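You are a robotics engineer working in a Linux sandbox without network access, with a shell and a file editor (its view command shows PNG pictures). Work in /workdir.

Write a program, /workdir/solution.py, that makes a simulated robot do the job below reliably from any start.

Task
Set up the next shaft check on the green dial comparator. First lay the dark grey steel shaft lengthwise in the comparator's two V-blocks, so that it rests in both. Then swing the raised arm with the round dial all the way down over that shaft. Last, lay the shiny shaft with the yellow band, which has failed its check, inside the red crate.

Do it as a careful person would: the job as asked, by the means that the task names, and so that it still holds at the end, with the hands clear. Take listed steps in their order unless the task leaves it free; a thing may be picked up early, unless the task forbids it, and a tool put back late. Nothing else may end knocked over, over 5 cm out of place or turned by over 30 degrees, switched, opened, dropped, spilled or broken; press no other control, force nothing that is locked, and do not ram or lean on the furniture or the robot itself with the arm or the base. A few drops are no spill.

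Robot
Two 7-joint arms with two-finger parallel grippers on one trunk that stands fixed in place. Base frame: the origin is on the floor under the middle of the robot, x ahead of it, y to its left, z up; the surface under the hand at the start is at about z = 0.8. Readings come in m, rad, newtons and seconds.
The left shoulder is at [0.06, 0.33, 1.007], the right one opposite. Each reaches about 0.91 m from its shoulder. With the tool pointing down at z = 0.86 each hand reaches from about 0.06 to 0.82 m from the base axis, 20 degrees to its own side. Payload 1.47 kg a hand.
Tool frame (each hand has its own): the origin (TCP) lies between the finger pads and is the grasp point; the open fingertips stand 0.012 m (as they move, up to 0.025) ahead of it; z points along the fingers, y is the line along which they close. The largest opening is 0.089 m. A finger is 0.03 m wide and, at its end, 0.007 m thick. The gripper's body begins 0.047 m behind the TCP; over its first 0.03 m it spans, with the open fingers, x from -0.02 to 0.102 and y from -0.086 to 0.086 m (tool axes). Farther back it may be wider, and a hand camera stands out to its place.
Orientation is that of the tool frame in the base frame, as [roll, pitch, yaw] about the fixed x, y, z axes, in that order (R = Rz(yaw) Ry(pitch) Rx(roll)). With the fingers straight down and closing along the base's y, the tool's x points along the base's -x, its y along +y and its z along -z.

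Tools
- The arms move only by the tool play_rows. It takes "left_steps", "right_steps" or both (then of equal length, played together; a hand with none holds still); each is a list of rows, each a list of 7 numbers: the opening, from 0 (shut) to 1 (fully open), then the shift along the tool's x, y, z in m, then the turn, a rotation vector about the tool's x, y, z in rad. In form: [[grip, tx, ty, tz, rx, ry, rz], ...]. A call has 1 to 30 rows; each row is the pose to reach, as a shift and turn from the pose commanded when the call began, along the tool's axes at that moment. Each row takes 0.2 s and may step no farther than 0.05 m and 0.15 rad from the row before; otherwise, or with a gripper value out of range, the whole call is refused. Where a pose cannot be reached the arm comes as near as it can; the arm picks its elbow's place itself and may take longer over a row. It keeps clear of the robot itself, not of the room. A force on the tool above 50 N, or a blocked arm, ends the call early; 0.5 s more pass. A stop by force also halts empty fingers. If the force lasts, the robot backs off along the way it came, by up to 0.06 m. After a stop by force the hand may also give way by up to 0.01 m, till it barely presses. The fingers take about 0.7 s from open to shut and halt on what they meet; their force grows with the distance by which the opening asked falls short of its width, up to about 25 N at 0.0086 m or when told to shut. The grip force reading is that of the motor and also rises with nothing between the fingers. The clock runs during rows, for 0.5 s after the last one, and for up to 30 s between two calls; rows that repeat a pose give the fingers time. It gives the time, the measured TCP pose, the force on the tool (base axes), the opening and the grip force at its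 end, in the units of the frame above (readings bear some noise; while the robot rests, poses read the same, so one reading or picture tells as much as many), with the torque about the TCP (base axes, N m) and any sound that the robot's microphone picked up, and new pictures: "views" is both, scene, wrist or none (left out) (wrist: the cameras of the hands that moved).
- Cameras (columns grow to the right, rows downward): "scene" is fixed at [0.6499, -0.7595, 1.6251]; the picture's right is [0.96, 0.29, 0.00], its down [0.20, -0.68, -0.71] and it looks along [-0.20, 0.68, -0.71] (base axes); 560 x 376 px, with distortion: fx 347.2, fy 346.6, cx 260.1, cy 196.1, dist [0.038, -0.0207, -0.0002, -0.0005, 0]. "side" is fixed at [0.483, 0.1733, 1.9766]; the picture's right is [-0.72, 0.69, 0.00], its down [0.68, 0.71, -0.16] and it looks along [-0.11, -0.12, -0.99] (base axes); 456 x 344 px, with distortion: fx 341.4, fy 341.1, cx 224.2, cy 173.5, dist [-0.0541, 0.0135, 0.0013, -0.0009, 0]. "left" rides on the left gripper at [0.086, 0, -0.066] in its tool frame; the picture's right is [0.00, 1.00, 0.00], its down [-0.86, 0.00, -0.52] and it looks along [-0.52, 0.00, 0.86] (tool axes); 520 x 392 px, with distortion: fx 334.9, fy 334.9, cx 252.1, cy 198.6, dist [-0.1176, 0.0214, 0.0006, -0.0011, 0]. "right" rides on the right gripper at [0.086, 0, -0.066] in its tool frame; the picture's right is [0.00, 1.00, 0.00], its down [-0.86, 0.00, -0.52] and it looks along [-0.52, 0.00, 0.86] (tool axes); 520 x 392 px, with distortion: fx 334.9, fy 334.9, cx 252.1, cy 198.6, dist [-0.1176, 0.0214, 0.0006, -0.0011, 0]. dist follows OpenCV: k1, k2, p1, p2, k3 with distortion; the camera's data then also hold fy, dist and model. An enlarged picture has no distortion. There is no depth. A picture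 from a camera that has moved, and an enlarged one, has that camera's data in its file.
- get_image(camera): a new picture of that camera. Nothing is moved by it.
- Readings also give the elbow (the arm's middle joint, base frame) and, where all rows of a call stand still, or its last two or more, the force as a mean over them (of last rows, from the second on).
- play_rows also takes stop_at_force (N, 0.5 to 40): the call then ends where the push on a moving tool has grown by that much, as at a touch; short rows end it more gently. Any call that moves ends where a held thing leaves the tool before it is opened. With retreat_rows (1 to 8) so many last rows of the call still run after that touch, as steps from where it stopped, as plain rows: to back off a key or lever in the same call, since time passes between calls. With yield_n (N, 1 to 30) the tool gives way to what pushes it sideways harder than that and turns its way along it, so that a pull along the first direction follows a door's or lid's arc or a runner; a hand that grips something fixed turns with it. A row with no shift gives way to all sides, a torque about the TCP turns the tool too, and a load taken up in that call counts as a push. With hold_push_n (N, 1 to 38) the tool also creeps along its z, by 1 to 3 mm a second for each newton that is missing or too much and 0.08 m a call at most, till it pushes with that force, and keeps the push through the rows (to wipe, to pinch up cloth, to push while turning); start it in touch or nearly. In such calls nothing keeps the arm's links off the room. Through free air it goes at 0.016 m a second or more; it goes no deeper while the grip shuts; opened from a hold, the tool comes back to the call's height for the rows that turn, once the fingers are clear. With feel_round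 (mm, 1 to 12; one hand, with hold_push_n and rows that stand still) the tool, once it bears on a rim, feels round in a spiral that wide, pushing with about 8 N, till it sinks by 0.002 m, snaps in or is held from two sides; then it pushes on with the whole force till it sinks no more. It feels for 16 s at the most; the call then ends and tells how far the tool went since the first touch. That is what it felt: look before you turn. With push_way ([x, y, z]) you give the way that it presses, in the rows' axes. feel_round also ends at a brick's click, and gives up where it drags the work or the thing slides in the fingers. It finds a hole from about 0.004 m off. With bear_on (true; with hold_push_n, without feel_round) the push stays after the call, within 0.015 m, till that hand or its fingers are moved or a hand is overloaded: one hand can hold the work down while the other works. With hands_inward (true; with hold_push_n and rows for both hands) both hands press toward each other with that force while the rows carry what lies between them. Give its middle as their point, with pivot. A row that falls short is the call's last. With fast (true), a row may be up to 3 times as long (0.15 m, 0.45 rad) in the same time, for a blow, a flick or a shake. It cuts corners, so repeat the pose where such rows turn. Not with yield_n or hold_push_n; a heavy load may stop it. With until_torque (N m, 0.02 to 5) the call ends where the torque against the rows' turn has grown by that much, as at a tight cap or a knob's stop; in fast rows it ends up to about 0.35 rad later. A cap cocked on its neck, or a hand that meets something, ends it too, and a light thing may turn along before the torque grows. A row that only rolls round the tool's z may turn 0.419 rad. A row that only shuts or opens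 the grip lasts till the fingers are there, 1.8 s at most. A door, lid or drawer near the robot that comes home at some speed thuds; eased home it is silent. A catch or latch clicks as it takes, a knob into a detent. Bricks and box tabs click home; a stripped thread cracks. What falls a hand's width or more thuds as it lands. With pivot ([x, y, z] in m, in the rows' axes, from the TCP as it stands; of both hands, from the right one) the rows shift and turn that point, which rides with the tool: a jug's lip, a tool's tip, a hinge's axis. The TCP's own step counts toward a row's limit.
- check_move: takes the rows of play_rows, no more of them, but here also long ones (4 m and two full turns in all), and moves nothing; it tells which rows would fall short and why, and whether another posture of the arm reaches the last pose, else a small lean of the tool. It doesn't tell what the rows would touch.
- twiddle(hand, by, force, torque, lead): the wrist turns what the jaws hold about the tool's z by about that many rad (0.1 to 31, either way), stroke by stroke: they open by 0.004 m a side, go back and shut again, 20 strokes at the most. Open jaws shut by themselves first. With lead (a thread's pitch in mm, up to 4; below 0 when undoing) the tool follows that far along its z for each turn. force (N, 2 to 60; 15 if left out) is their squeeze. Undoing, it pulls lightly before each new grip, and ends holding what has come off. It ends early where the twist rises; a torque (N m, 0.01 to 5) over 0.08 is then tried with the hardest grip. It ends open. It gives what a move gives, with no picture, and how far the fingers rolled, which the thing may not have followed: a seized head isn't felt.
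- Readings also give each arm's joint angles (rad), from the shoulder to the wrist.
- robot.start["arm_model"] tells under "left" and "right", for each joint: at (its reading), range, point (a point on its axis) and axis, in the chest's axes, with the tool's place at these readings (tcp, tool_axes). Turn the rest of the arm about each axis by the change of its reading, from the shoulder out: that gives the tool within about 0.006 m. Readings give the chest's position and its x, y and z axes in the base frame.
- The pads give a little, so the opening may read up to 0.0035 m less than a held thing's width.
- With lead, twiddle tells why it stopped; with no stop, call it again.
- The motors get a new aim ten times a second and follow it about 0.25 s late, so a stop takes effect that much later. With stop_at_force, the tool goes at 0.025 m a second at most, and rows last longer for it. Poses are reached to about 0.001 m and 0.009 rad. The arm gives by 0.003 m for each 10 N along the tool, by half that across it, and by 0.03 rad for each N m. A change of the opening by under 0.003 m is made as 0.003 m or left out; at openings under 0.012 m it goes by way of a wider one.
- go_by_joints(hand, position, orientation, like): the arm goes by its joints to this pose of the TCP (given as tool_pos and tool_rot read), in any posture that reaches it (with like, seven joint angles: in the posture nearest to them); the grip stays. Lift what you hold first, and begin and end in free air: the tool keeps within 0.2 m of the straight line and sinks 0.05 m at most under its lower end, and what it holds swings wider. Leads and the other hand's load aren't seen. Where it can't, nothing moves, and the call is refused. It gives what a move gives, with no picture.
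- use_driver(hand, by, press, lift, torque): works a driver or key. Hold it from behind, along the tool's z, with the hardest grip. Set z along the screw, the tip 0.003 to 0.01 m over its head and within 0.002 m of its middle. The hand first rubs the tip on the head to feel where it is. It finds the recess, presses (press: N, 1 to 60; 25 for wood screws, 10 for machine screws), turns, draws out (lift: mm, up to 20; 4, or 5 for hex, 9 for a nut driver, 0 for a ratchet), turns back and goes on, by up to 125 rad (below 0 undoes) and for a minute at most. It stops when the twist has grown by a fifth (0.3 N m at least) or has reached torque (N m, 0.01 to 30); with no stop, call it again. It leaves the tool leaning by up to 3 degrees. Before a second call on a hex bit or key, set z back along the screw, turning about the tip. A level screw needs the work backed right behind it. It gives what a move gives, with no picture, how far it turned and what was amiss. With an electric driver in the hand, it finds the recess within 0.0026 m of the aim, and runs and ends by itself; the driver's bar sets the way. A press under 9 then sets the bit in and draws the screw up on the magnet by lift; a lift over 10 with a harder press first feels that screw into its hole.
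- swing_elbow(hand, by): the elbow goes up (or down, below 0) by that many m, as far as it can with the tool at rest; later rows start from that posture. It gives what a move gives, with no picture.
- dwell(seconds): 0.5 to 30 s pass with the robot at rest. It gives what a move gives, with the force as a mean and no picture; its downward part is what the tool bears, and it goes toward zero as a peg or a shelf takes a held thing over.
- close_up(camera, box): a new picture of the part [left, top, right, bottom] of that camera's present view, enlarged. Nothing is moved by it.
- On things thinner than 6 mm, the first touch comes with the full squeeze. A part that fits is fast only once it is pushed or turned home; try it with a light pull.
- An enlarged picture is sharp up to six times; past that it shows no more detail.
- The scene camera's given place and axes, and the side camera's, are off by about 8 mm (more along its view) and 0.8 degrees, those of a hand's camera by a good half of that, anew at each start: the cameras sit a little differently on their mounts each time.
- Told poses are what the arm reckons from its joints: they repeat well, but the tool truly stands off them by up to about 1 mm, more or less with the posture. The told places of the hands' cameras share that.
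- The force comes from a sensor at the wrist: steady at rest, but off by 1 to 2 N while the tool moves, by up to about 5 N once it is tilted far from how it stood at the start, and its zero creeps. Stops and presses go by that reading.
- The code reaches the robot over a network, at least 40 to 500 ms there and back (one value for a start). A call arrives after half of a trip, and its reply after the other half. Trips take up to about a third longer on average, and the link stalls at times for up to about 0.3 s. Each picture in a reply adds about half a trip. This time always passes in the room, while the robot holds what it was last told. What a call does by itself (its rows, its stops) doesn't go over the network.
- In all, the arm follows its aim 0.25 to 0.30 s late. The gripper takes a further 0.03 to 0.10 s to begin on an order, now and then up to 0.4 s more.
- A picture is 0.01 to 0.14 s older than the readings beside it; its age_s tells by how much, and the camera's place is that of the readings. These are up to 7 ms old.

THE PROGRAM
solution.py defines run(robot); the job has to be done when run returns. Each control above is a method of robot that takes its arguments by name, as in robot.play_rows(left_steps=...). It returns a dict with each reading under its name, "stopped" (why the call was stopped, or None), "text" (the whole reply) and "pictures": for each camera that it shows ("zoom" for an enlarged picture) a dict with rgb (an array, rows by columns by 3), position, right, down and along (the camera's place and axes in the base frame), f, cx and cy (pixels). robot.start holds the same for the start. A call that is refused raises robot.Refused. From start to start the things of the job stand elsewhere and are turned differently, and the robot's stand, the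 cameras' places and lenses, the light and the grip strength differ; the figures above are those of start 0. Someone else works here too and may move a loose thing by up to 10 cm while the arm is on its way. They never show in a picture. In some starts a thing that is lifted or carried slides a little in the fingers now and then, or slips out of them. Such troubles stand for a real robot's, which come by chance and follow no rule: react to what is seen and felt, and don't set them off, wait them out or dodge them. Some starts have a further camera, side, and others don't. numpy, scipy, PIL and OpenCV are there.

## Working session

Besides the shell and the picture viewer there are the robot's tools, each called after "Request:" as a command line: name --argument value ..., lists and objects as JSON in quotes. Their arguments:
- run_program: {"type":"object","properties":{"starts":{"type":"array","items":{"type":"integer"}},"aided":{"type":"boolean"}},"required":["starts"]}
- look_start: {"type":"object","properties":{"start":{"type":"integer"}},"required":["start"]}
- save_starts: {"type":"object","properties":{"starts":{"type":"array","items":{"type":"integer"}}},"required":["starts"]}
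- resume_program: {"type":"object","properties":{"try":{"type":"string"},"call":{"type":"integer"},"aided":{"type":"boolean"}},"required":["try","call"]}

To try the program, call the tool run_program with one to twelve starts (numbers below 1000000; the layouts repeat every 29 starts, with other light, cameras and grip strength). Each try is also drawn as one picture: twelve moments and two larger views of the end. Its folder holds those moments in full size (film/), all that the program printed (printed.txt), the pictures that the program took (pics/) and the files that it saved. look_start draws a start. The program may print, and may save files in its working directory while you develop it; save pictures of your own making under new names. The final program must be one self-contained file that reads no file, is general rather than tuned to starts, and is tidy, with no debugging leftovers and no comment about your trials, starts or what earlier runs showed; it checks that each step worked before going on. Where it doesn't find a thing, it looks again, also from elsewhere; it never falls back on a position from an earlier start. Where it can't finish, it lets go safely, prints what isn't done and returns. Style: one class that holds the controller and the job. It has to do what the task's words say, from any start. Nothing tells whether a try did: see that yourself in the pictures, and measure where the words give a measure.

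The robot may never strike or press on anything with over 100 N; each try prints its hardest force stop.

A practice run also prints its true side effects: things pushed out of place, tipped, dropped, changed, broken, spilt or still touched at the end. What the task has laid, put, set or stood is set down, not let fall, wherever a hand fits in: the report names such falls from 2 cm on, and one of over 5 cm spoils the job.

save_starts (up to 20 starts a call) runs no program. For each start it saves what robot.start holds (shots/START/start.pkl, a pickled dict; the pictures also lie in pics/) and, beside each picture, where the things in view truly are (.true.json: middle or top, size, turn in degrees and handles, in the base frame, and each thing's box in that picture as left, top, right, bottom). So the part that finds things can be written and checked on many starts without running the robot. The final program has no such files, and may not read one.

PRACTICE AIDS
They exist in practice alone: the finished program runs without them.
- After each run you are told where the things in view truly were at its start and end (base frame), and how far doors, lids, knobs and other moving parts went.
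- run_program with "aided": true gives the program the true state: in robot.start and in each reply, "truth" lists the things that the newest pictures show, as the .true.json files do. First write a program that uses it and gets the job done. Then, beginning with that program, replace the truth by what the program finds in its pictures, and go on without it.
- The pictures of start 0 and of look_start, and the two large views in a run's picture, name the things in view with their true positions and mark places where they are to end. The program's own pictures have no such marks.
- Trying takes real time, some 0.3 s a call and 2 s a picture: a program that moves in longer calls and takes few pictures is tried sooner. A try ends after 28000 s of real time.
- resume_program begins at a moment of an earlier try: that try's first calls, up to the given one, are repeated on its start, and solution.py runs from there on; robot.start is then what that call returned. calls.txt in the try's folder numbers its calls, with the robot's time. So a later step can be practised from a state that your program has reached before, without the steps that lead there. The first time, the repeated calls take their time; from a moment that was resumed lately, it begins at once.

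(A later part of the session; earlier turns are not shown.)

Request:
run_program --starts '[509300,648385,404004,486047,396032,247670,584565,934106,480983,305476,980453,33633]'

```text
start 509300: the program ran to its end; ended at 180 s after 75 calls; force stops 0; side effects: none; picture: runs/020_start509300/film.png
truly, at the start (base frame, m): dark steel shaft middle [0.411, -0.179, 0.805], turned -96.0 degrees; V-blocks of the comparator top [0.575, -0.13, 0.852], turned -90.0 degrees; dial arm middle [0.666, -0.134, 0.976], turned to 75.0 degrees (shut 0.0, open 100.0); yellow-marked steel shaft middle [0.293, -0.154, 0.805], turned 109.0 degrees; red reject crate top [0.345, 0.34, 0.814], turned 117.0 degrees; dial plunger middle [0.613, -0.13, 0.975], slid to -0.0 (shut 0.0, open 0.008); 8 mm GO ring gauge middle [0.535, 0.065, 0.805], turned -103.0 degrees; 10 mm GO ring gauge middle [0.535, 0.145, 0.805], turned -78.0 degrees; reject crate middle [0.345, 0.34, 0.837], turned 117.0 degrees
truly, at the end (base frame, m): dark steel shaft middle [0.575, -0.13, 0.857], turned 90.0 degrees; V-blocks of the comparator top [0.575, -0.13, 0.852], turned -90.0 degrees; dial arm middle [0.588, -0.134, 0.925], turned to -0.0 degrees (shut 0.0, open 100.0); yellow-marked steel shaft middle [0.346, 0.337, 0.819], turned 92.0 degrees; red reject crate top [0.345, 0.34, 0.814], turned 117.0 degrees; reject crate middle [0.345, 0.34, 0.837], turned 117.0 degrees
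truly, parts that move: dial arm turns from 0 (shut) to 100 (open) degrees: 75 at the start, -0 to 76.2 on the way, -0 at the end; dial plunger slides from 0 (shut) to 8 (open) mm: -0 at the start, -0 to 2.5 on the way, 2.5 at the end; dial needle turns from 0 (shut) to 576 (open) degrees: -0.1 at the start, -0.1 to 180.4 on the way, 180.4 at the end; sliding jaw of the caliper slides from 0 (shut) to 130 (open) mm: 20 at the start, 20 to 20 on the way, 20 at the end; lid of the gauge case turns from 0 (shut) to 105 (open) degrees: -0 at the start, -0 to -0 on the way, -0 at the end; left bench drawer slides from 0 (shut) to 340 (open) mm: 0 at the start, 0 to 0 on the way, 0 at the end
All three steps are done.

start 648385: the program ran to its end; ended at 171 s after 71 calls; force stops 0; side effects: none; picture: runs/020_start648385/film.png
truly, at the start (base frame, m): dark steel shaft middle [0.506, -0.192, 0.805], turned -71.0 degrees; V-blocks of the comparator top [0.625, -0.13, 0.852], turned -90.0 degrees; dial arm middle [0.716, -0.134, 0.976], turned to 75.0 degrees (shut 0.0, open 100.0); yellow-marked steel shaft middle [0.403, -0.203, 0.805], turned -81.0 degrees; red reject crate top [0.391, 0.205, 0.814], turned -104.0 degrees; dial plunger middle [0.663, -0.13, 0.975], slid to -0.0 (shut 0.0, open 0.008); reject crate middle [0.391, 0.205, 0.837], turned -104.0 degrees; 8 mm GO ring gauge middle [0.585, 0.065, 0.805], turned -103.0 degrees
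truly, at the end (base frame, m): dark steel shaft middle [0.625, -0.13, 0.857], turned -90.0 degrees; V-blocks of the comparator top [0.625, -0.13, 0.852], turned -90.0 degrees; dial arm middle [0.638, -0.134, 0.925], turned to -0.0 degrees (shut 0.0, open 100.0); yellow-marked steel shaft middle [0.391, 0.204, 0.819], turned 101.0 degrees; red reject crate top [0.391, 0.205, 0.814], turned -104.0 degrees
truly, parts that move: dial arm turns from 0 (shut) to 100 (open) degrees: 75 at the start, -0 to 75 on the way, -0 at the end; dial plunger slides from 0 (shut) to 8 (open) mm: -0 at the start, -0 to 2.5 on the way, 2.5 at the end; sliding jaw of the caliper slides from 0 (shut) to 130 (open) mm: 20 at the start, 20 to 20 on the way, 20 at the end; lid of the gauge case turns from 0 (shut) to 105 (open) degrees: -0 at the start, -0 to -0 on the way, -0 at the end; dial needle turns from 0 (shut) to 576 (open) degrees: -0.1 at the start, -0.1 to 180.4 on the way, 180.4 at the end
All three steps are done.

start 404004: the program ran to its end; ended at 185 s after 73 calls; force stops 0; side effects: none; picture: runs/020_start404004/film.png
truly, at the start (base frame, m): dark steel shaft middle [0.477, -0.154, 0.805], turned 60.0 degrees; V-blocks of the comparator top [0.625, -0.13, 0.852], turned -90.0 degrees; dial arm middle [0.716, -0.134, 0.976], turned to 75.0 degrees (shut 0.0, open 100.0); yellow-marked steel shaft middle [0.381, -0.125, 0.805], turned -95.0 degrees; red reject crate top [0.421, 0.424, 0.814], turned -103.0 degrees; 8 mm GO ring gauge middle [0.585, 0.065, 0.805], turned -103.0 degrees; 10 mm GO ring gauge middle [0.585, 0.145, 0.805], turned -78.0 degrees; dial plunger middle [0.663, -0.13, 0.975], slid to -0.0 (shut 0.0, open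 0.008); reject crate middle [0.421, 0.424, 0.837], turned -103.0 degrees
truly, at the end (base frame, m): dark steel shaft middle [0.625, -0.131, 0.857], turned 90.0 degrees; V-blocks of the comparator top [0.625, -0.13, 0.852], turned -90.0 degrees; dial arm middle [0.638, -0.134, 0.925], turned to -0.0 degrees (shut 0.0, open 100.0); yellow-marked steel shaft middle [0.42, 0.42, 0.819], turned -78.0 degrees; red reject crate top [0.421, 0.424, 0.814], turned -103.0 degrees; reject crate middle [0.421, 0.424, 0.837], turned -103.0 degrees
truly, parts that move: dial arm turns from 0 (shut) to 100 (open) degrees: 75 at the start, -0 to 75 on the way, -0 at the end; dial plunger slides from 0 (shut) to 8 (open) mm: -0 at the start, -0 to 2.5 on the way, 2.5 at the end; sliding jaw of the caliper slides from 0 (shut) to 130 (open) mm: 20 at the start, 20 to 20 on the way, 20 at the end; lid of the gauge case turns from 0 (shut) to 105 (open) degrees: -0 at the start, -0 to -0 on the way, -0 at the end; left bench drawer slides from 0 (shut) to 340 (open) mm: 0 at the start, 0 to 0 on the way, 0 at the end
All three steps are done.

start 486047: the program ran to its end; ended at 200 s after 74 calls; force stops 0; side effects: none; picture: runs/020_start486047/film.png
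truly, at the start (base frame, m): dark steel shaft middle [0.42, -0.081, 0.805], turned -122.0 degrees; V-blocks of the comparator top [0.575, -0.13, 0.852], turned -90.0 degrees; dial arm middle [0.666, -0.134, 0.976], turned to 75.0 degrees (shut 0.0, open 100.0); yellow-marked steel shaft middle [0.365, -0.247, 0.805], turned -174.0 degrees; red reject crate top [0.316, 0.199, 0.814], turned -95.0 degrees; dial plunger middle [0.613, -0.13, 0.975], slid to -0.0 (shut 0.0, open 0.008); reject crate middle [0.316, 0.199, 0.837], turned -95.0 degrees; dial needle middle [0.665, -0.13, 1.001], turned to -0.1 degrees (shut 0.0, open 576.0); 8 mm GO ring gauge middle [0.535, 0.065, 0.805], turned -103.0 degrees; 10 mm GO ring gauge middle [0.535, 0.145, 0.805], turned -78.0 degrees; lid of the gauge case middle [0.679, 0.1, 0.824], turned to -0.0 degrees (shut 0.0, open 105.0)
truly, at the end (base frame, m): dark steel shaft middle [0.575, -0.13, 0.857], turned 90.0 degrees; V-blocks of the comparator top [0.575, -0.13, 0.852], turned -90.0 degrees; dial arm middle [0.588, -0.134, 0.925], turned to -0.0 degrees (shut 0.0, open 100.0); yellow-marked steel shaft middle [0.316, 0.197, 0.819], turned 110.0 degrees; red reject crate top [0.316, 0.199, 0.814], turned -95.0 degrees
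truly, parts that move: dial arm turns from 0 (shut) to 100 (open) degrees: 75 at the start, -0 to 75.4 on the way, -0 at the end; dial plunger slides from 0 (shut) to 8 (open) mm: -0 at the start, -0 to 2.5 on the way, 2.5 at the end; dial needle turns from 0 (shut) to 576 (open) degrees: -0.1 at the start, -0.1 to -0.1 on the way, -0.1 at the end; lid of the gauge case turns from 0 (shut) to 105 (open) degrees: -0 at the start, -0 to -0 on the way, -0 at the end; sliding jaw of the caliper slides from 0 (shut) to 130 (open) mm: 20 at the start, 20 to 20 on the way, 20 at the end
All three steps are done.

start 396032: the program ran to its end; ended at 196 s after 79 calls; force stops 0; side effects: none; picture: runs/020_start396032/film.png
truly, at the start (base frame, m): dark steel shaft middle [0.455, -0.162, 0.805], turned 179.0 degrees; V-blocks of the comparator top [0.625, -0.13, 0.852], turned -90.0 degrees; dial arm middle [0.716, -0.134, 0.976], turned to 75.0 degrees (shut 0.0, open 100.0); yellow-marked steel shaft middle [0.289, -0.231, 0.805], turned 86.0 degrees; red reject crate top [0.431, 0.201, 0.814], turned 85.0 degrees; reject crate middle [0.431, 0.201, 0.837], turned 85.0 degrees; 8 mm GO ring gauge middle [0.585, 0.065, 0.805], turned -103.0 degrees; 10 mm GO ring gauge middle [0.585, 0.145, 0.805], turned -78.0 degrees; dial plunger middle [0.663, -0.13, 0.975], slid to -0.0 (shut 0.0, open 0.008)
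truly, at the end (base frame, m): dark steel shaft middle [0.625, -0.133, 0.857], turned -90.0 degrees; V-blocks of the comparator top [0.625, -0.13, 0.852], turned -90.0 degrees; dial arm middle [0.638, -0.134, 0.925], turned to -0.0 degrees (shut 0.0, open 100.0); yellow-marked steel shaft middle [0.431, 0.198, 0.819], turned -119.0 degrees; red reject crate top [0.431, 0.201, 0.814], turned 85.0 degrees
truly, parts that move: dial arm turns from 0 (shut) to 100 (open) degrees: 75 at the start, -0 to 76.2 on the way, -0 at the end; dial plunger slides from 0 (shut) to 8 (open) mm: -0 at the start, -0 to 2.5 on the way, 2.5 at the end; sliding jaw of the caliper slides from 0 (shut) to 130 (open) mm: 20 at the start, 20 to 20 on the way, 20 at the end; lid of the gauge case turns from 0 (shut) to 105 (open) degrees: -0 at the start, -0 to -0 on the way, -0 at the end
All three steps are done.

start 247670: the program ran to its end; ended at 151 s after 67 calls; force stops 0; side effects: none; picture: runs/020_start247670/film.png
truly, at the start (base frame, m): dark steel shaft middle [0.489, -0.182, 0.805], turned 75.0 degrees; V-blocks of the comparator top [0.575, -0.18, 0.852], turned -90.0 degrees; dial arm middle [0.666, -0.184, 0.976], turned to 75.0 degrees (shut 0.0, open 100.0); yellow-marked steel shaft middle [0.313, -0.307, 0.805], turned 107.0 degrees; red reject crate top [0.373, 0.168, 0.814], turned 84.0 degrees; dial plunger middle [0.613, -0.18, 0.975], slid to -0.0 (shut 0.0, open 0.008); dial needle middle [0.665, -0.18, 1.001], turned to -0.1 degrees (shut 0.0, open 576.0); 8 mm GO ring gauge middle [0.535, 0.015, 0.805], turned -103.0 degrees; 10 mm GO ring gauge middle [0.535, 0.095, 0.805], turned -78.0 degrees; reject crate middle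 [0.373, 0.168, 0.837], turned 84.0 degrees; lid of the gauge case middle [0.679, 0.05, 0.824], turned to -0.0 degrees (shut 0.0, open 105.0); wooden gauge case middle [0.68, 0.05, 0.81], turned -90.0 degrees; steel shaft middle [0.651, 0.244, 0.805], turned 180.0 degrees; steel shaft middle [0.659, 0.254, 0.805], turned 180.0 degrees
truly, at the end (base frame, m): dark steel shaft middle [0.575, -0.182, 0.857], turned 90.0 degrees; V-blocks of the comparator top [0.575, -0.18, 0.852], turned -90.0 degrees; dial arm middle [0.588, -0.184, 0.925], turned to -0.0 degrees (shut 0.0, open 100.0); yellow-marked steel shaft middle [0.375, 0.166, 0.819], turned 109.0 degrees; red reject crate top [0.373, 0.168, 0.814], turned 84.0 degrees
truly, parts that move: dial arm turns from 0 (shut) to 100 (open) degrees: 75 at the start, -0 to 76.4 on the way, -0 at the end; dial plunger slides from 0 (shut) to 8 (open) mm: -0 at the start, -0 to 2.5 on the way, 2.5 at the end; dial needle turns from 0 (shut) to 576 (open) degrees: -0.1 at the start, -0.1 to 180.4 on the way, 180.4 at the end; lid of the gauge case turns from 0 (shut) to 105 (open) degrees: -0 at the start, -0 to -0 on the way, -0 at the end; sliding jaw of the caliper slides from 0 (shut) to 130 (open) mm: 20 at the start, 20 to 20 on the way, 20 at the end; right bench drawer slides from 0 (shut) to 340 (open) mm: 0 at the start, 0 to 0 on the way, 0 at the end
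All three steps are done.

start 584565: the program ran to its end; ended at 195 s after 77 calls; force stops 0; side effects: none; picture: runs/020_start584565/film.png
truly, at the start (base frame, m): dark steel shaft middle [0.387, -0.063, 0.805], turned -65.0 degrees; V-blocks of the comparator top [0.575, -0.13, 0.852], turned -90.0 degrees; dial arm middle [0.666, -0.134, 0.976], turned to 75.0 degrees (shut 0.0, open 100.0); yellow-marked steel shaft middle [0.232, -0.144, 0.805], turned 85.0 degrees; red reject crate top [0.333, 0.233, 0.814], turned -91.0 degrees; dial plunger middle [0.613, -0.13, 0.975], slid to -0.0 (shut 0.0, open 0.008); reject crate middle [0.333, 0.233, 0.837], turned -91.0 degrees; 8 mm GO ring gauge middle [0.535, 0.065, 0.805], turned -103.0 degrees; dial needle middle [0.665, -0.13, 1.001], turned to -0.1 degrees (shut 0.0, open 576.0); 10 mm GO ring gauge middle [0.535, 0.145, 0.805], turned -78.0 degrees; lid of the gauge case middle [0.679, 0.1, 0.824], turned to -0.0 degrees (shut 0.0, open 105.0); wooden gauge case middle [0.68, 0.1, 0.81], turned -90.0 degrees
truly, at the end (base frame, m): dark steel shaft middle [0.575, -0.129, 0.857], turned 90.0 degrees; V-blocks of the comparator top [0.575, -0.13, 0.852], turned -90.0 degrees; dial arm middle [0.588, -0.134, 0.925], turned to -0.0 degrees (shut 0.0, open 100.0); yellow-marked steel shaft middle [0.334, 0.232, 0.819], turned -116.0 degrees; red reject crate top [0.333, 0.233, 0.814], turned -91.0 degrees
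truly, parts that move: dial arm turns from 0 (shut) to 100 (open) degrees: 75 at the start, -0 to 75 on the way, -0 at the end; dial plunger slides from 0 (shut) to 8 (open) mm: -0 at the start, -0 to 2.5 on the way, 2.5 at the end; dial needle turns from 0 (shut) to 576 (open) degrees: -0.1 at the start, -0.1 to 180.4 on the way, 180.4 at the end; lid of the gauge case turns from 0 (shut) to 105 (open) degrees: -0 at the start, -0 to -0 on the way, -0 at the end; sliding jaw of the caliper slides from 0 (shut) to 130 (open) mm: 20 at the start, 20 to 20 on the way, 20 at the end; left bench drawer slides from 0 (shut) to 340 (open) mm: 0 at the start, 0 to 0 on the way, 0 at the end
All three steps are done.

start 934106: the program ran to its end; ended at 191 s after 75 calls; force stops 0; side effects: none; picture: runs/020_start934106/film.png
truly, at the start (base frame, m): dark steel shaft middle [0.503, -0.125, 0.805], turned -86.0 degrees; V-blocks of the comparator top [0.625, -0.13, 0.852], turned -90.0 degrees; dial arm middle [0.716, -0.134, 0.976], turned to 75.0 degrees (shut 0.0, open 100.0); yellow-marked steel shaft middle [0.372, -0.153, 0.805], turned -112.0 degrees; red reject crate top [0.391, 0.208, 0.814], turned -7.0 degrees; reject crate middle [0.391, 0.208, 0.837], turned -7.0 degrees; dial plunger middle [0.663, -0.13, 0.975], slid to -0.0 (shut 0.0, open 0.008); 10 mm GO ring gauge middle [0.585, 0.145, 0.805], turned -78.0 degrees; 8 mm GO ring gauge middle [0.585, 0.065, 0.805], turned -103.0 degrees
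truly, at the end (base frame, m): dark steel shaft middle [0.625, -0.131, 0.857], turned 90.0 degrees; V-blocks of the comparator top [0.625, -0.13, 0.852], turned -90.0 degrees; dial arm middle [0.638, -0.134, 0.925], turned to -0.0 degrees (shut 0.0, open 100.0); yellow-marked steel shaft middle [0.394, 0.207, 0.819], turned -31.0 degrees; red reject crate top [0.391, 0.208, 0.814], turned -7.0 degrees
truly, parts that move: dial arm turns from 0 (shut) to 100 (open) degrees: 75 at the start, -0 to 76.1 on the way, -0 at the end; dial plunger slides from 0 (shut) to 8 (open) mm: -0 at the start, -0 to 2.5 on the way, 2.5 at the end; sliding jaw of the caliper slides from 0 (shut) to 130 (open) mm: 20 at the start, 20 to 20 on the way, 20 at the end; lid of the gauge case turns from 0 (shut) to 105 (open) degrees: -0 at the start, -0 to -0 on the way, -0 at the end; dial needle turns from 0 (shut) to 576 (open) degrees: -0.1 at the start, -0.1 to 180.4 on the way, 180.4 at the end
All three steps are done.

start 480983: the program ran to its end; ended at 179 s after 75 calls; force stops 0; side effects: none; picture: runs/020_start480983/film.png
truly, at the start (base frame, m): dark steel shaft middle [0.449, -0.219, 0.805], turned 63.0 degrees; V-blocks of the comparator top [0.575, -0.13, 0.852], turned -90.0 degrees; dial arm middle [0.666, -0.134, 0.976], turned to 75.0 degrees (shut 0.0, open 100.0); yellow-marked steel shaft middle [0.293, -0.258, 0.805], turned 79.0 degrees; red reject crate top [0.349, 0.409, 0.814], turned -117.0 degrees; dial plunger middle [0.613, -0.13, 0.975], slid to -0.0 (shut 0.0, open 0.008); 8 mm GO ring gauge middle [0.535, 0.065, 0.805], turned -103.0 degrees; 10 mm GO ring gauge middle [0.535, 0.145, 0.805], turned -78.0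 degrees
truly, at the end (base frame, m): dark steel shaft middle [0.575, -0.134, 0.857], turned 90.0 degrees; V-blocks of the comparator top [0.575, -0.13, 0.852], turned -90.0 degrees; dial arm middle [0.588, -0.134, 0.925], turned to -0.0 degrees (shut 0.0, open 100.0); yellow-marked steel shaft middle [0.347, 0.406, 0.819], turned -92.0 degrees; red reject crate top [0.349, 0.409, 0.814], turned -117.0 degrees; reject crate middle [0.349, 0.409, 0.837], turned -117.0 degrees
truly, parts that move: dial arm turns from 0 (shut) to 100 (open) degrees: 75 at the start, -0 to 76.2 on the way, -0 at the end; dial plunger slides from 0 (shut) to 8 (open) mm: -0 at the start, -0 to 2.5 on the way, 2.5 at the end; dial needle turns from 0 (shut) to 576 (open) degrees: -0.1 at the start, -0.1 to 180.4 on the way, 180.4 at the end; sliding jaw of the caliper slides from 0 (shut) to 130 (open) mm: 20 at the start, 20 to 20 on the way, 20 at the end; lid of the gauge case turns from 0 (shut) to 105 (open) degrees: -0 at the start, -0 to -0 on the way, -0 at the end; right bench drawer slides from 0 (shut) to 340 (open) mm: 0 at the start, 0 to 0 on the way, 0 at the end; left bench drawer slides from 0 (shut) to 340 (open) mm: 0 at the start, 0 to 0 on the way, 0 at the end
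All three steps are done.

start 305476: the program ran to its end; ended at 179 s after 75 calls; force stops 0; side effects: none; picture: runs/020_start305476/film.png
truly, at the start (base frame, m): dark steel shaft middle [0.449, -0.112, 0.805], turned -104.0 degrees; V-blocks of the comparator top [0.575, -0.08, 0.852], turned -90.0 degrees; dial arm middle [0.666, -0.084, 0.976], turned to 75.0 degrees (shut 0.0, open 100.0); yellow-marked steel shaft middle [0.272, -0.158, 0.805], turned 62.0 degrees; red reject crate top [0.331, 0.255, 0.814], turned -70.0 degrees; dial plunger middle [0.613, -0.08, 0.975], slid to -0.0 (shut 0.0, open 0.008); dial needle middle [0.665, -0.08, 1.001], turned to -0.1 degrees (shut 0.0, open 576.0); 8 mm GO ring gauge middle [0.535, 0.115, 0.805], turned -103.0 degrees; 10 mm GO ring gauge middle [0.535, 0.195, 0.805], turned -78.0 degrees; lid of the gauge case middle [0.679, 0.15, 0.824], turned to -0.0 degrees (shut 0.0, open 105.0); wooden gauge case middle [0.68, 0.15, 0.81], turned -90.0 degrees; reject crate middle [0.331, 0.255, 0.837], turned -70.0 degrees; sliding jaw of the caliper middle [0.775, -0.004, 0.805], slid to 0.02 (shut 0.0, open 0.13); steel shaft middle [0.651, 0.344, 0.805], turned 180.0 degrees; vernier caliper middle [0.765, -0.048, 0.804], turned -90.0 degrees; steel shaft middle [0.659, 0.354, 0.805], turned 180.0 degrees
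truly, at the end (base frame, m): dark steel shaft middle [0.575, -0.081, 0.857], turned -90.0 degrees; V-blocks of the comparator top [0.575, -0.08, 0.852], turned -90.0 degrees; dial arm middle [0.588, -0.084, 0.925], turned to -0.0 degrees (shut 0.0, open 100.0); yellow-marked steel shaft middle [0.332, 0.25, 0.819], turned -94.0 degrees; red reject crate top [0.331, 0.255, 0.814], turned -70.0 degrees
truly, parts that move: dial arm turns from 0 (shut) to 100 (open) degrees: 75 at the start, -0 to 75 on the way, -0 at the end; dial plunger slides from 0 (shut) to 8 (open) mm: -0 at the start, -0 to 2.5 on the way, 2.5 at the end; dial needle turns from 0 (shut) to 576 (open) degrees: -0.1 at the start, -0.1 to 180.4 on the way, 180.4 at the end; lid of the gauge case turns from 0 (shut) to 105 (open) degrees: -0 at the start, -0 to -0 on the way, -0 at the end; sliding jaw of the caliper slides from 0 (shut) to 130 (open) mm: 20 at the start, 20 to 20 on the way, 20 at the end
All three steps are done.

start 980453: the program ran to its end; ended at 180 s after 67 calls; force stops 0; side effects: none; picture: runs/020_start980453/film.png
truly, at the start (base frame, m): dark steel shaft middle [0.43, -0.185, 0.805], turned 105.0 degrees; V-blocks of the comparator top [0.575, -0.18, 0.852], turned -90.0 degrees; dial arm middle [0.666, -0.184, 0.976], turned to 75.0 degrees (shut 0.0, open 100.0); yellow-marked steel shaft middle [0.272, -0.282, 0.805], turned -65.0 degrees; red reject crate top [0.36, 0.15, 0.814], turned -90.0 degrees; dial plunger middle [0.613, -0.18, 0.975], slid to -0.0 (shut 0.0, open 0.008); reject crate middle [0.36, 0.15, 0.837], turned -90.0 degrees; 8 mm GO ring gauge middle [0.535, 0.015, 0.805], turned -103.0 degrees
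truly, at the end (base frame, m): dark steel shaft middle [0.575, -0.181, 0.857], turned -90.0 degrees; V-blocks of the comparator top [0.575, -0.18, 0.852], turned -90.0 degrees; dial arm middle [0.588, -0.184, 0.925], turned to -0.0 degrees (shut 0.0, open 100.0); yellow-marked steel shaft middle [0.36, 0.149, 0.819], turned -66.0 degrees; red reject crate top [0.36, 0.15, 0.814], turned -90.0 degrees
truly, parts that move: dial arm turns from 0 (shut) to 100 (open) degrees: 75 at the start, -0 to 75.2 on the way, -0 at the end; dial plunger slides from 0 (shut) to 8 (open) mm: -0 at the start, -0 to 2.5 on the way, 2.5 at the end; dial needle turns from 0 (shut) to 576 (open) degrees: -0.1 at the start, -0.1 to -0.1 on the way, -0.1 at the end; sliding jaw of the caliper slides from 0 (shut) to 130 (open) mm: 20 at the start, 20 to 20 on the way, 20 at the end; lid of the gauge case turns from 0 (shut) to 105 (open) degrees: -0 at the start, -0 to -0 on the way, -0 at the end
All three steps are done.

start 33633: the program ran to its end; ended at 172 s after 70 calls; force stops 0; side effects: none; picture: runs/020_start33633/film.png
truly, at the start (base frame, m): dark steel shaft middle [0.401, -0.215, 0.805], turned -88.0 degrees; V-blocks of the comparator top [0.575, -0.13, 0.852], turned -90.0 degrees; dial arm middle [0.666, -0.134, 0.976], turned to 75.0 degrees (shut 0.0, open 100.0); yellow-marked steel shaft middle [0.347, -0.223, 0.805], turned -96.0 degrees; red reject crate top [0.36, 0.2, 0.814], turned -90.0 degrees; reject crate middle [0.36, 0.2, 0.837], turned -90.0 degrees; dial plunger middle [0.613, -0.13, 0.975], slid to -0.0 (shut 0.0, open 0.008); 8 mm GO ring gauge middle [0.535, 0.065, 0.805], turned -103.0 degrees; 10 mm GO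 ring gauge middle [0.535, 0.145, 0.805], turned -78.0 degrees; lid of the gauge case middle [0.679, 0.1, 0.824], turned to -0.0 degrees (shut 0.0, open 105.0); wooden gauge case middle [0.68, 0.1, 0.81], turned -90.0 degrees
truly, at the end (base frame, m): dark steel shaft middle [0.575, -0.134, 0.857], turned 90.0 degrees; V-blocks of the comparator top [0.575, -0.13, 0.852], turned -90.0 degrees; dial arm middle [0.588, -0.134, 0.925], turned to -0.0 degrees (shut 0.0, open 100.0); yellow-marked steel shaft middle [0.362, 0.196, 0.819], turned 115.0 degrees; red reject crate top [0.36, 0.2, 0.814], turned -90.0 degrees
truly, parts that move: dial arm turns from 0 (shut) to 100 (open) degrees: 75 at the start, -0 to 75.5 on the way, -0 at the end; dial plunger slides from 0 (shut) to 8 (open) mm: -0 at the start, -0 to 2.5 on the way, 2.5 at the end; lid of the gauge case turns from 0 (shut) to 105 (open) degrees: -0 at the start, -0 to -0 on the way, -0 at the end; dial needle turns from 0 (shut) to 576 (open) degrees: -0.1 at the start, -0.1 to 180.4 on the way, 180.4 at the end; sliding jaw of the caliper slides from 0 (shut) to 130 (open) mm: 20 at the start, 20 to 20 on the way, 20 at the end
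All three steps are done.
```

Request:
run_program --starts '[561057,82906,973874,357191,392456]'

```text
start 561057: the program ran to its end; ended at 189 s after 69 calls; force stops 0; side effects: none; picture: runs/021_start561057/film.png
truly, at the start (base frame, m): dark steel shaft middle [0.516, 0.002, 0.805], turned 10.0 degrees; V-blocks of the comparator top [0.625, -0.13, 0.852], turned -90.0 degrees; dial arm middle [0.716, -0.134, 0.976], turned to 75.0 degrees (shut 0.0, open 100.0); yellow-marked steel shaft middle [0.395, -0.368, 0.805], turned 94.0 degrees; red reject crate top [0.395, 0.208, 0.814], turned 83.0 degrees; reject crate middle [0.395, 0.208, 0.837], turned 83.0 degrees; dial plunger middle [0.663, -0.13, 0.975], slid to -0.0 (shut 0.0, open 0.008); 10 mm GO ring gauge middle [0.585, 0.145, 0.805], turned -78.0 degrees; 8 mm GO ring gauge middle [0.585, 0.065, 0.805], turned -103.0 degrees
truly, at the end (base frame, m): dark steel shaft middle [0.625, -0.13, 0.857], turned -90.0 degrees; V-blocks of the comparator top [0.625, -0.13, 0.852], turned -90.0 degrees; dial arm middle [0.638, -0.134, 0.925], turned to -0.0 degrees (shut 0.0, open 100.0); yellow-marked steel shaft middle [0.395, 0.206, 0.819], turned 108.0 degrees; red reject crate top [0.395, 0.208, 0.814], turned 83.0 degrees
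truly, parts that move: dial arm turns from 0 (shut) to 100 (open) degrees: 75 at the start, -0 to 75.7 on the way, -0 at the end; dial plunger slides from 0 (shut) to 8 (open) mm: -0 at the start, -0 to 2.5 on the way, 2.5 at the end; sliding jaw of the caliper slides from 0 (shut) to 130 (open) mm: 20 at the start, 20 to 20 on the way, 20 at the end; lid of the gauge case turns from 0 (shut) to 105 (open) degrees: -0 at the start, -0 to -0 on the way, -0 at the end; dial needle turns from 0 (shut) to 576 (open) degrees: -0.1 at the start, -0.1 to 180.4 on the way, 180.4 at the end
All three steps are done.

start 82906: the program ran to its end; ended at 211 s after 75 calls; force stops 0; side effects: none; picture: runs/021_start82906/film.png
truly, at the start (base frame, m): dark steel shaft middle [0.494, -0.183, 0.805], turned 114.0 degrees; V-blocks of the comparator top [0.625, -0.13, 0.852], turned -90.0 degrees; dial arm middle [0.716, -0.134, 0.976], turned to 75.0 degrees (shut 0.0, open 100.0); yellow-marked steel shaft middle [0.326, -0.207, 0.805], turned 84.0 degrees; red reject crate top [0.41, 0.2, 0.814], turned -90.0 degrees; reject crate middle [0.41, 0.2, 0.837], turned -90.0 degrees; dial plunger middle [0.663, -0.13, 0.975], slid to -0.0 (shut 0.0, open 0.008); 8 mm GO ring gauge middle [0.585, 0.065, 0.805], turned -103.0 degrees; 10 mm GO ring gauge middle [0.585, 0.145, 0.805], turned -78.0 degrees
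truly, at the end (base frame, m): dark steel shaft middle [0.625, -0.133, 0.857], turned 90.0 degrees; V-blocks of the comparator top [0.625, -0.13, 0.852], turned -90.0 degrees; dial arm middle [0.638, -0.134, 0.925], turned to -0.0 degrees (shut 0.0, open 100.0); yellow-marked steel shaft middle [0.412, 0.2, 0.819], turned 65.0 degrees; red reject crate top [0.41, 0.2, 0.814], turned -90.0 degrees
truly, parts that move: dial arm turns from 0 (shut) to 100 (open) degrees: 75 at the start, -0 to 75.2 on the way, -0 at the end; dial plunger slides from 0 (shut) to 8 (open) mm: -0 at the start, -0 to 2.5 on the way, 2.5 at the end; sliding jaw of the caliper slides from 0 (shut) to 130 (open) mm: 20 at the start, 20 to 20 on the way, 20 at the end; lid of the gauge case turns from 0 (shut) to 105 (open) degrees: -0 at the start, -0 to -0 on the way, -0 at the end; dial needle turns from 0 (shut) to 576 (open) degrees: -0.1 at the start, -0.1 to 180.4 on the way, 180.4 at the end
All three steps are done.

start 973874: the program ran to its end; ended at 247 s after 99 calls; force stops 0; side effects: none; picture: runs/021_start973874/film.png
truly, at the start (base frame, m): dark steel shaft middle [0.457, -0.084, 0.805], turned -58.0 degrees; V-blocks of the comparator top [0.575, -0.08, 0.852], turned -90.0 degrees; dial arm middle [0.666, -0.084, 0.976], turned to 75.0 degrees (shut 0.0, open 100.0); yellow-marked steel shaft middle [0.386, -0.263, 0.805], turned 175.0 degrees; red reject crate top [0.347, 0.472, 0.814], turned -112.0 degrees; dial plunger middle [0.613, -0.08, 0.975], slid to -0.0 (shut 0.0, open 0.008); dial needle middle [0.665, -0.08, 1.001], turned to -0.1 degrees (shut 0.0, open 576.0); 8 mm GO ring gauge middle [0.535, 0.115, 0.805],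 turned -103.0 degrees; 10 mm GO ring gauge middle [0.535, 0.195, 0.805], turned -78.0 degrees; lid of the gauge case middle [0.679, 0.15, 0.824], turned to -0.0 degrees (shut 0.0, open 105.0); wooden gauge case middle [0.68, 0.15, 0.81], turned -90.0 degrees
truly, at the end (base frame, m): dark steel shaft middle [0.575, -0.078, 0.857], turned 90.0 degrees; V-blocks of the comparator top [0.575, -0.08, 0.852], turned -90.0 degrees; dial arm middle [0.588, -0.084, 0.925], turned to -0.0 degrees (shut 0.0, open 100.0); yellow-marked steel shaft middle [0.347, 0.467, 0.819], turned -87.0 degrees; red reject crate top [0.347, 0.472, 0.814], turned -112.0 degrees; reject crate middle [0.347, 0.472, 0.837], turned -112.0 degrees
truly, parts that move: dial arm turns from 0 (shut) to 100 (open) degrees: 75 at the start, -0 to 75 on the way, -0 at the end; dial plunger slides from 0 (shut) to 8 (open) mm: -0 at the start, -0 to 2.5 on the way, 2.5 at the end; dial needle turns from 0 (shut) to 576 (open) degrees: -0.1 at the start, -0.1 to -0.1 on the way, -0.1 at the end; lid of the gauge case turns from 0 (shut) to 105 (open) degrees: -0 at the start, -0 to -0 on the way, -0 at the end; sliding jaw of the caliper slides from 0 (shut) to 130 (open) mm: 20 at the start, 20 to 20 on the way, 20 at the end
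All three steps are done.

start 357191: the program ran to its end; ended at 197 s after 70 calls; force stops 0; side effects: none; picture: runs/021_start357191/film.png
truly, at the start (base frame, m): dark steel shaft middle [0.466, -0.155, 0.805], turned 89.0 degrees; V-blocks of the comparator top [0.625, -0.13, 0.852], turned -90.0 degrees; dial arm middle [0.716, -0.134, 0.976], turned to 75.0 degrees (shut 0.0, open 100.0); yellow-marked steel shaft middle [0.348, -0.264, 0.805], turned -68.0 degrees; red reject crate top [0.387, 0.151, 0.814], turned -8.0 degrees; reject crate middle [0.387, 0.151, 0.837], turned -8.0 degrees; 8 mm GO ring gauge middle [0.585, 0.065, 0.805], turned -103.0 degrees; dial plunger middle [0.663, -0.13, 0.975], slid to -0.0 (shut 0.0, open 0.008); 10 mm GO ring gauge middle [0.585, 0.145, 0.805], turned -78.0 degrees; lid of the gauge case middle [0.729, 0.1, 0.824], turned to -0.0 degrees (shut 0.0, open 105.0); wooden gauge case middle [0.73, 0.1, 0.81], turned -90.0 degrees
truly, at the end (base frame, m): dark steel shaft middle [0.625, -0.131, 0.857], turned -90.0 degrees; V-blocks of the comparator top [0.625, -0.13, 0.852], turned -90.0 degrees; dial arm middle [0.638, -0.134, 0.925], turned to -0.0 degrees (shut 0.0, open 100.0); yellow-marked steel shaft middle [0.39, 0.15, 0.818], turned -33.0 degrees; red reject crate top [0.387, 0.151, 0.814], turned -8.0 degrees
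truly, parts that move: dial arm turns from 0 (shut) to 100 (open) degrees: 75 at the start, -0 to 76.4 on the way, -0 at the end; dial plunger slides from 0 (shut) to 8 (open) mm: -0 at the start, -0 to 2.5 on the way, 2.5 at the end; lid of the gauge case turns from 0 (shut) to 105 (open) degrees: -0 at the start, -0 to -0 on the way, -0 at the end; sliding jaw of the caliper slides from 0 (shut) to 130 (open) mm: 20 at the start, 20 to 20 on the way, 20 at the end; dial needle turns from 0 (shut) to 576 (open) degrees: 180.4 at the start, 180.4 to 180.4 on the way, 180.4 at the end
All three steps are done.

start 392456: the program ran to its end; ended at 186 s after 75 calls; force stops 0; side effects: none; picture: runs/021_start392456/film.png
truly, at the start (base frame, m): dark steel shaft middle [0.467, -0.341, 0.805], turned 49.0 degrees; V-blocks of the comparator top [0.625, -0.18, 0.852], turned -90.0 degrees; dial arm middle [0.716, -0.184, 0.976], turned to 75.0 degrees (shut 0.0, open 100.0); yellow-marked steel shaft middle [0.333, -0.129, 0.805], turned 50.0 degrees; red reject crate top [0.396, 0.188, 0.814], turned 100.0 degrees; dial plunger middle [0.663, -0.18, 0.975], slid to -0.0 (shut 0.0, open 0.008); reject crate middle [0.396, 0.188, 0.837], turned 100.0 degrees; 8 mm GO ring gauge middle [0.585, 0.015, 0.805], turned -103.0 degrees; 10 mm GO ring gauge middle [0.585, 0.095, 0.805], turned -78.0 degrees
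truly, at the end (base frame, m): dark steel shaft middle [0.625, -0.181, 0.857], turned 90.0 degrees; V-blocks of the comparator top [0.625, -0.18, 0.852], turned -90.0 degrees; dial arm middle [0.638, -0.184, 0.925], turned to -0.0 degrees (shut 0.0, open 100.0); yellow-marked steel shaft middle [0.396, 0.184, 0.819], turned 75.0 degrees; red reject crate top [0.396, 0.188, 0.814], turned 100.0 degrees
truly, parts that move: dial arm turns from 0 (shut) to 100 (open) degrees: 75 at the start, -0 to 75 on the way, -0 at the end; dial plunger slides from 0 (shut) to 8 (open) mm: -0 at the start, -0 to 2.5 on the way, 2.5 at the end; sliding jaw of the caliper slides from 0 (shut) to 130 (open) mm: 20 at the start, 20 to 20 on the way, 20 at the end; lid of the gauge case turns from 0 (shut) to 105 (open) degrees: -0 at the start, -0 to -0 on the way, -0 at the end; dial needle turns from 0 (shut) to 576 (open) degrees: -0.1 at the start, -0.1 to 180.4 on the way, 180.4 at the end
All three steps are done.
```

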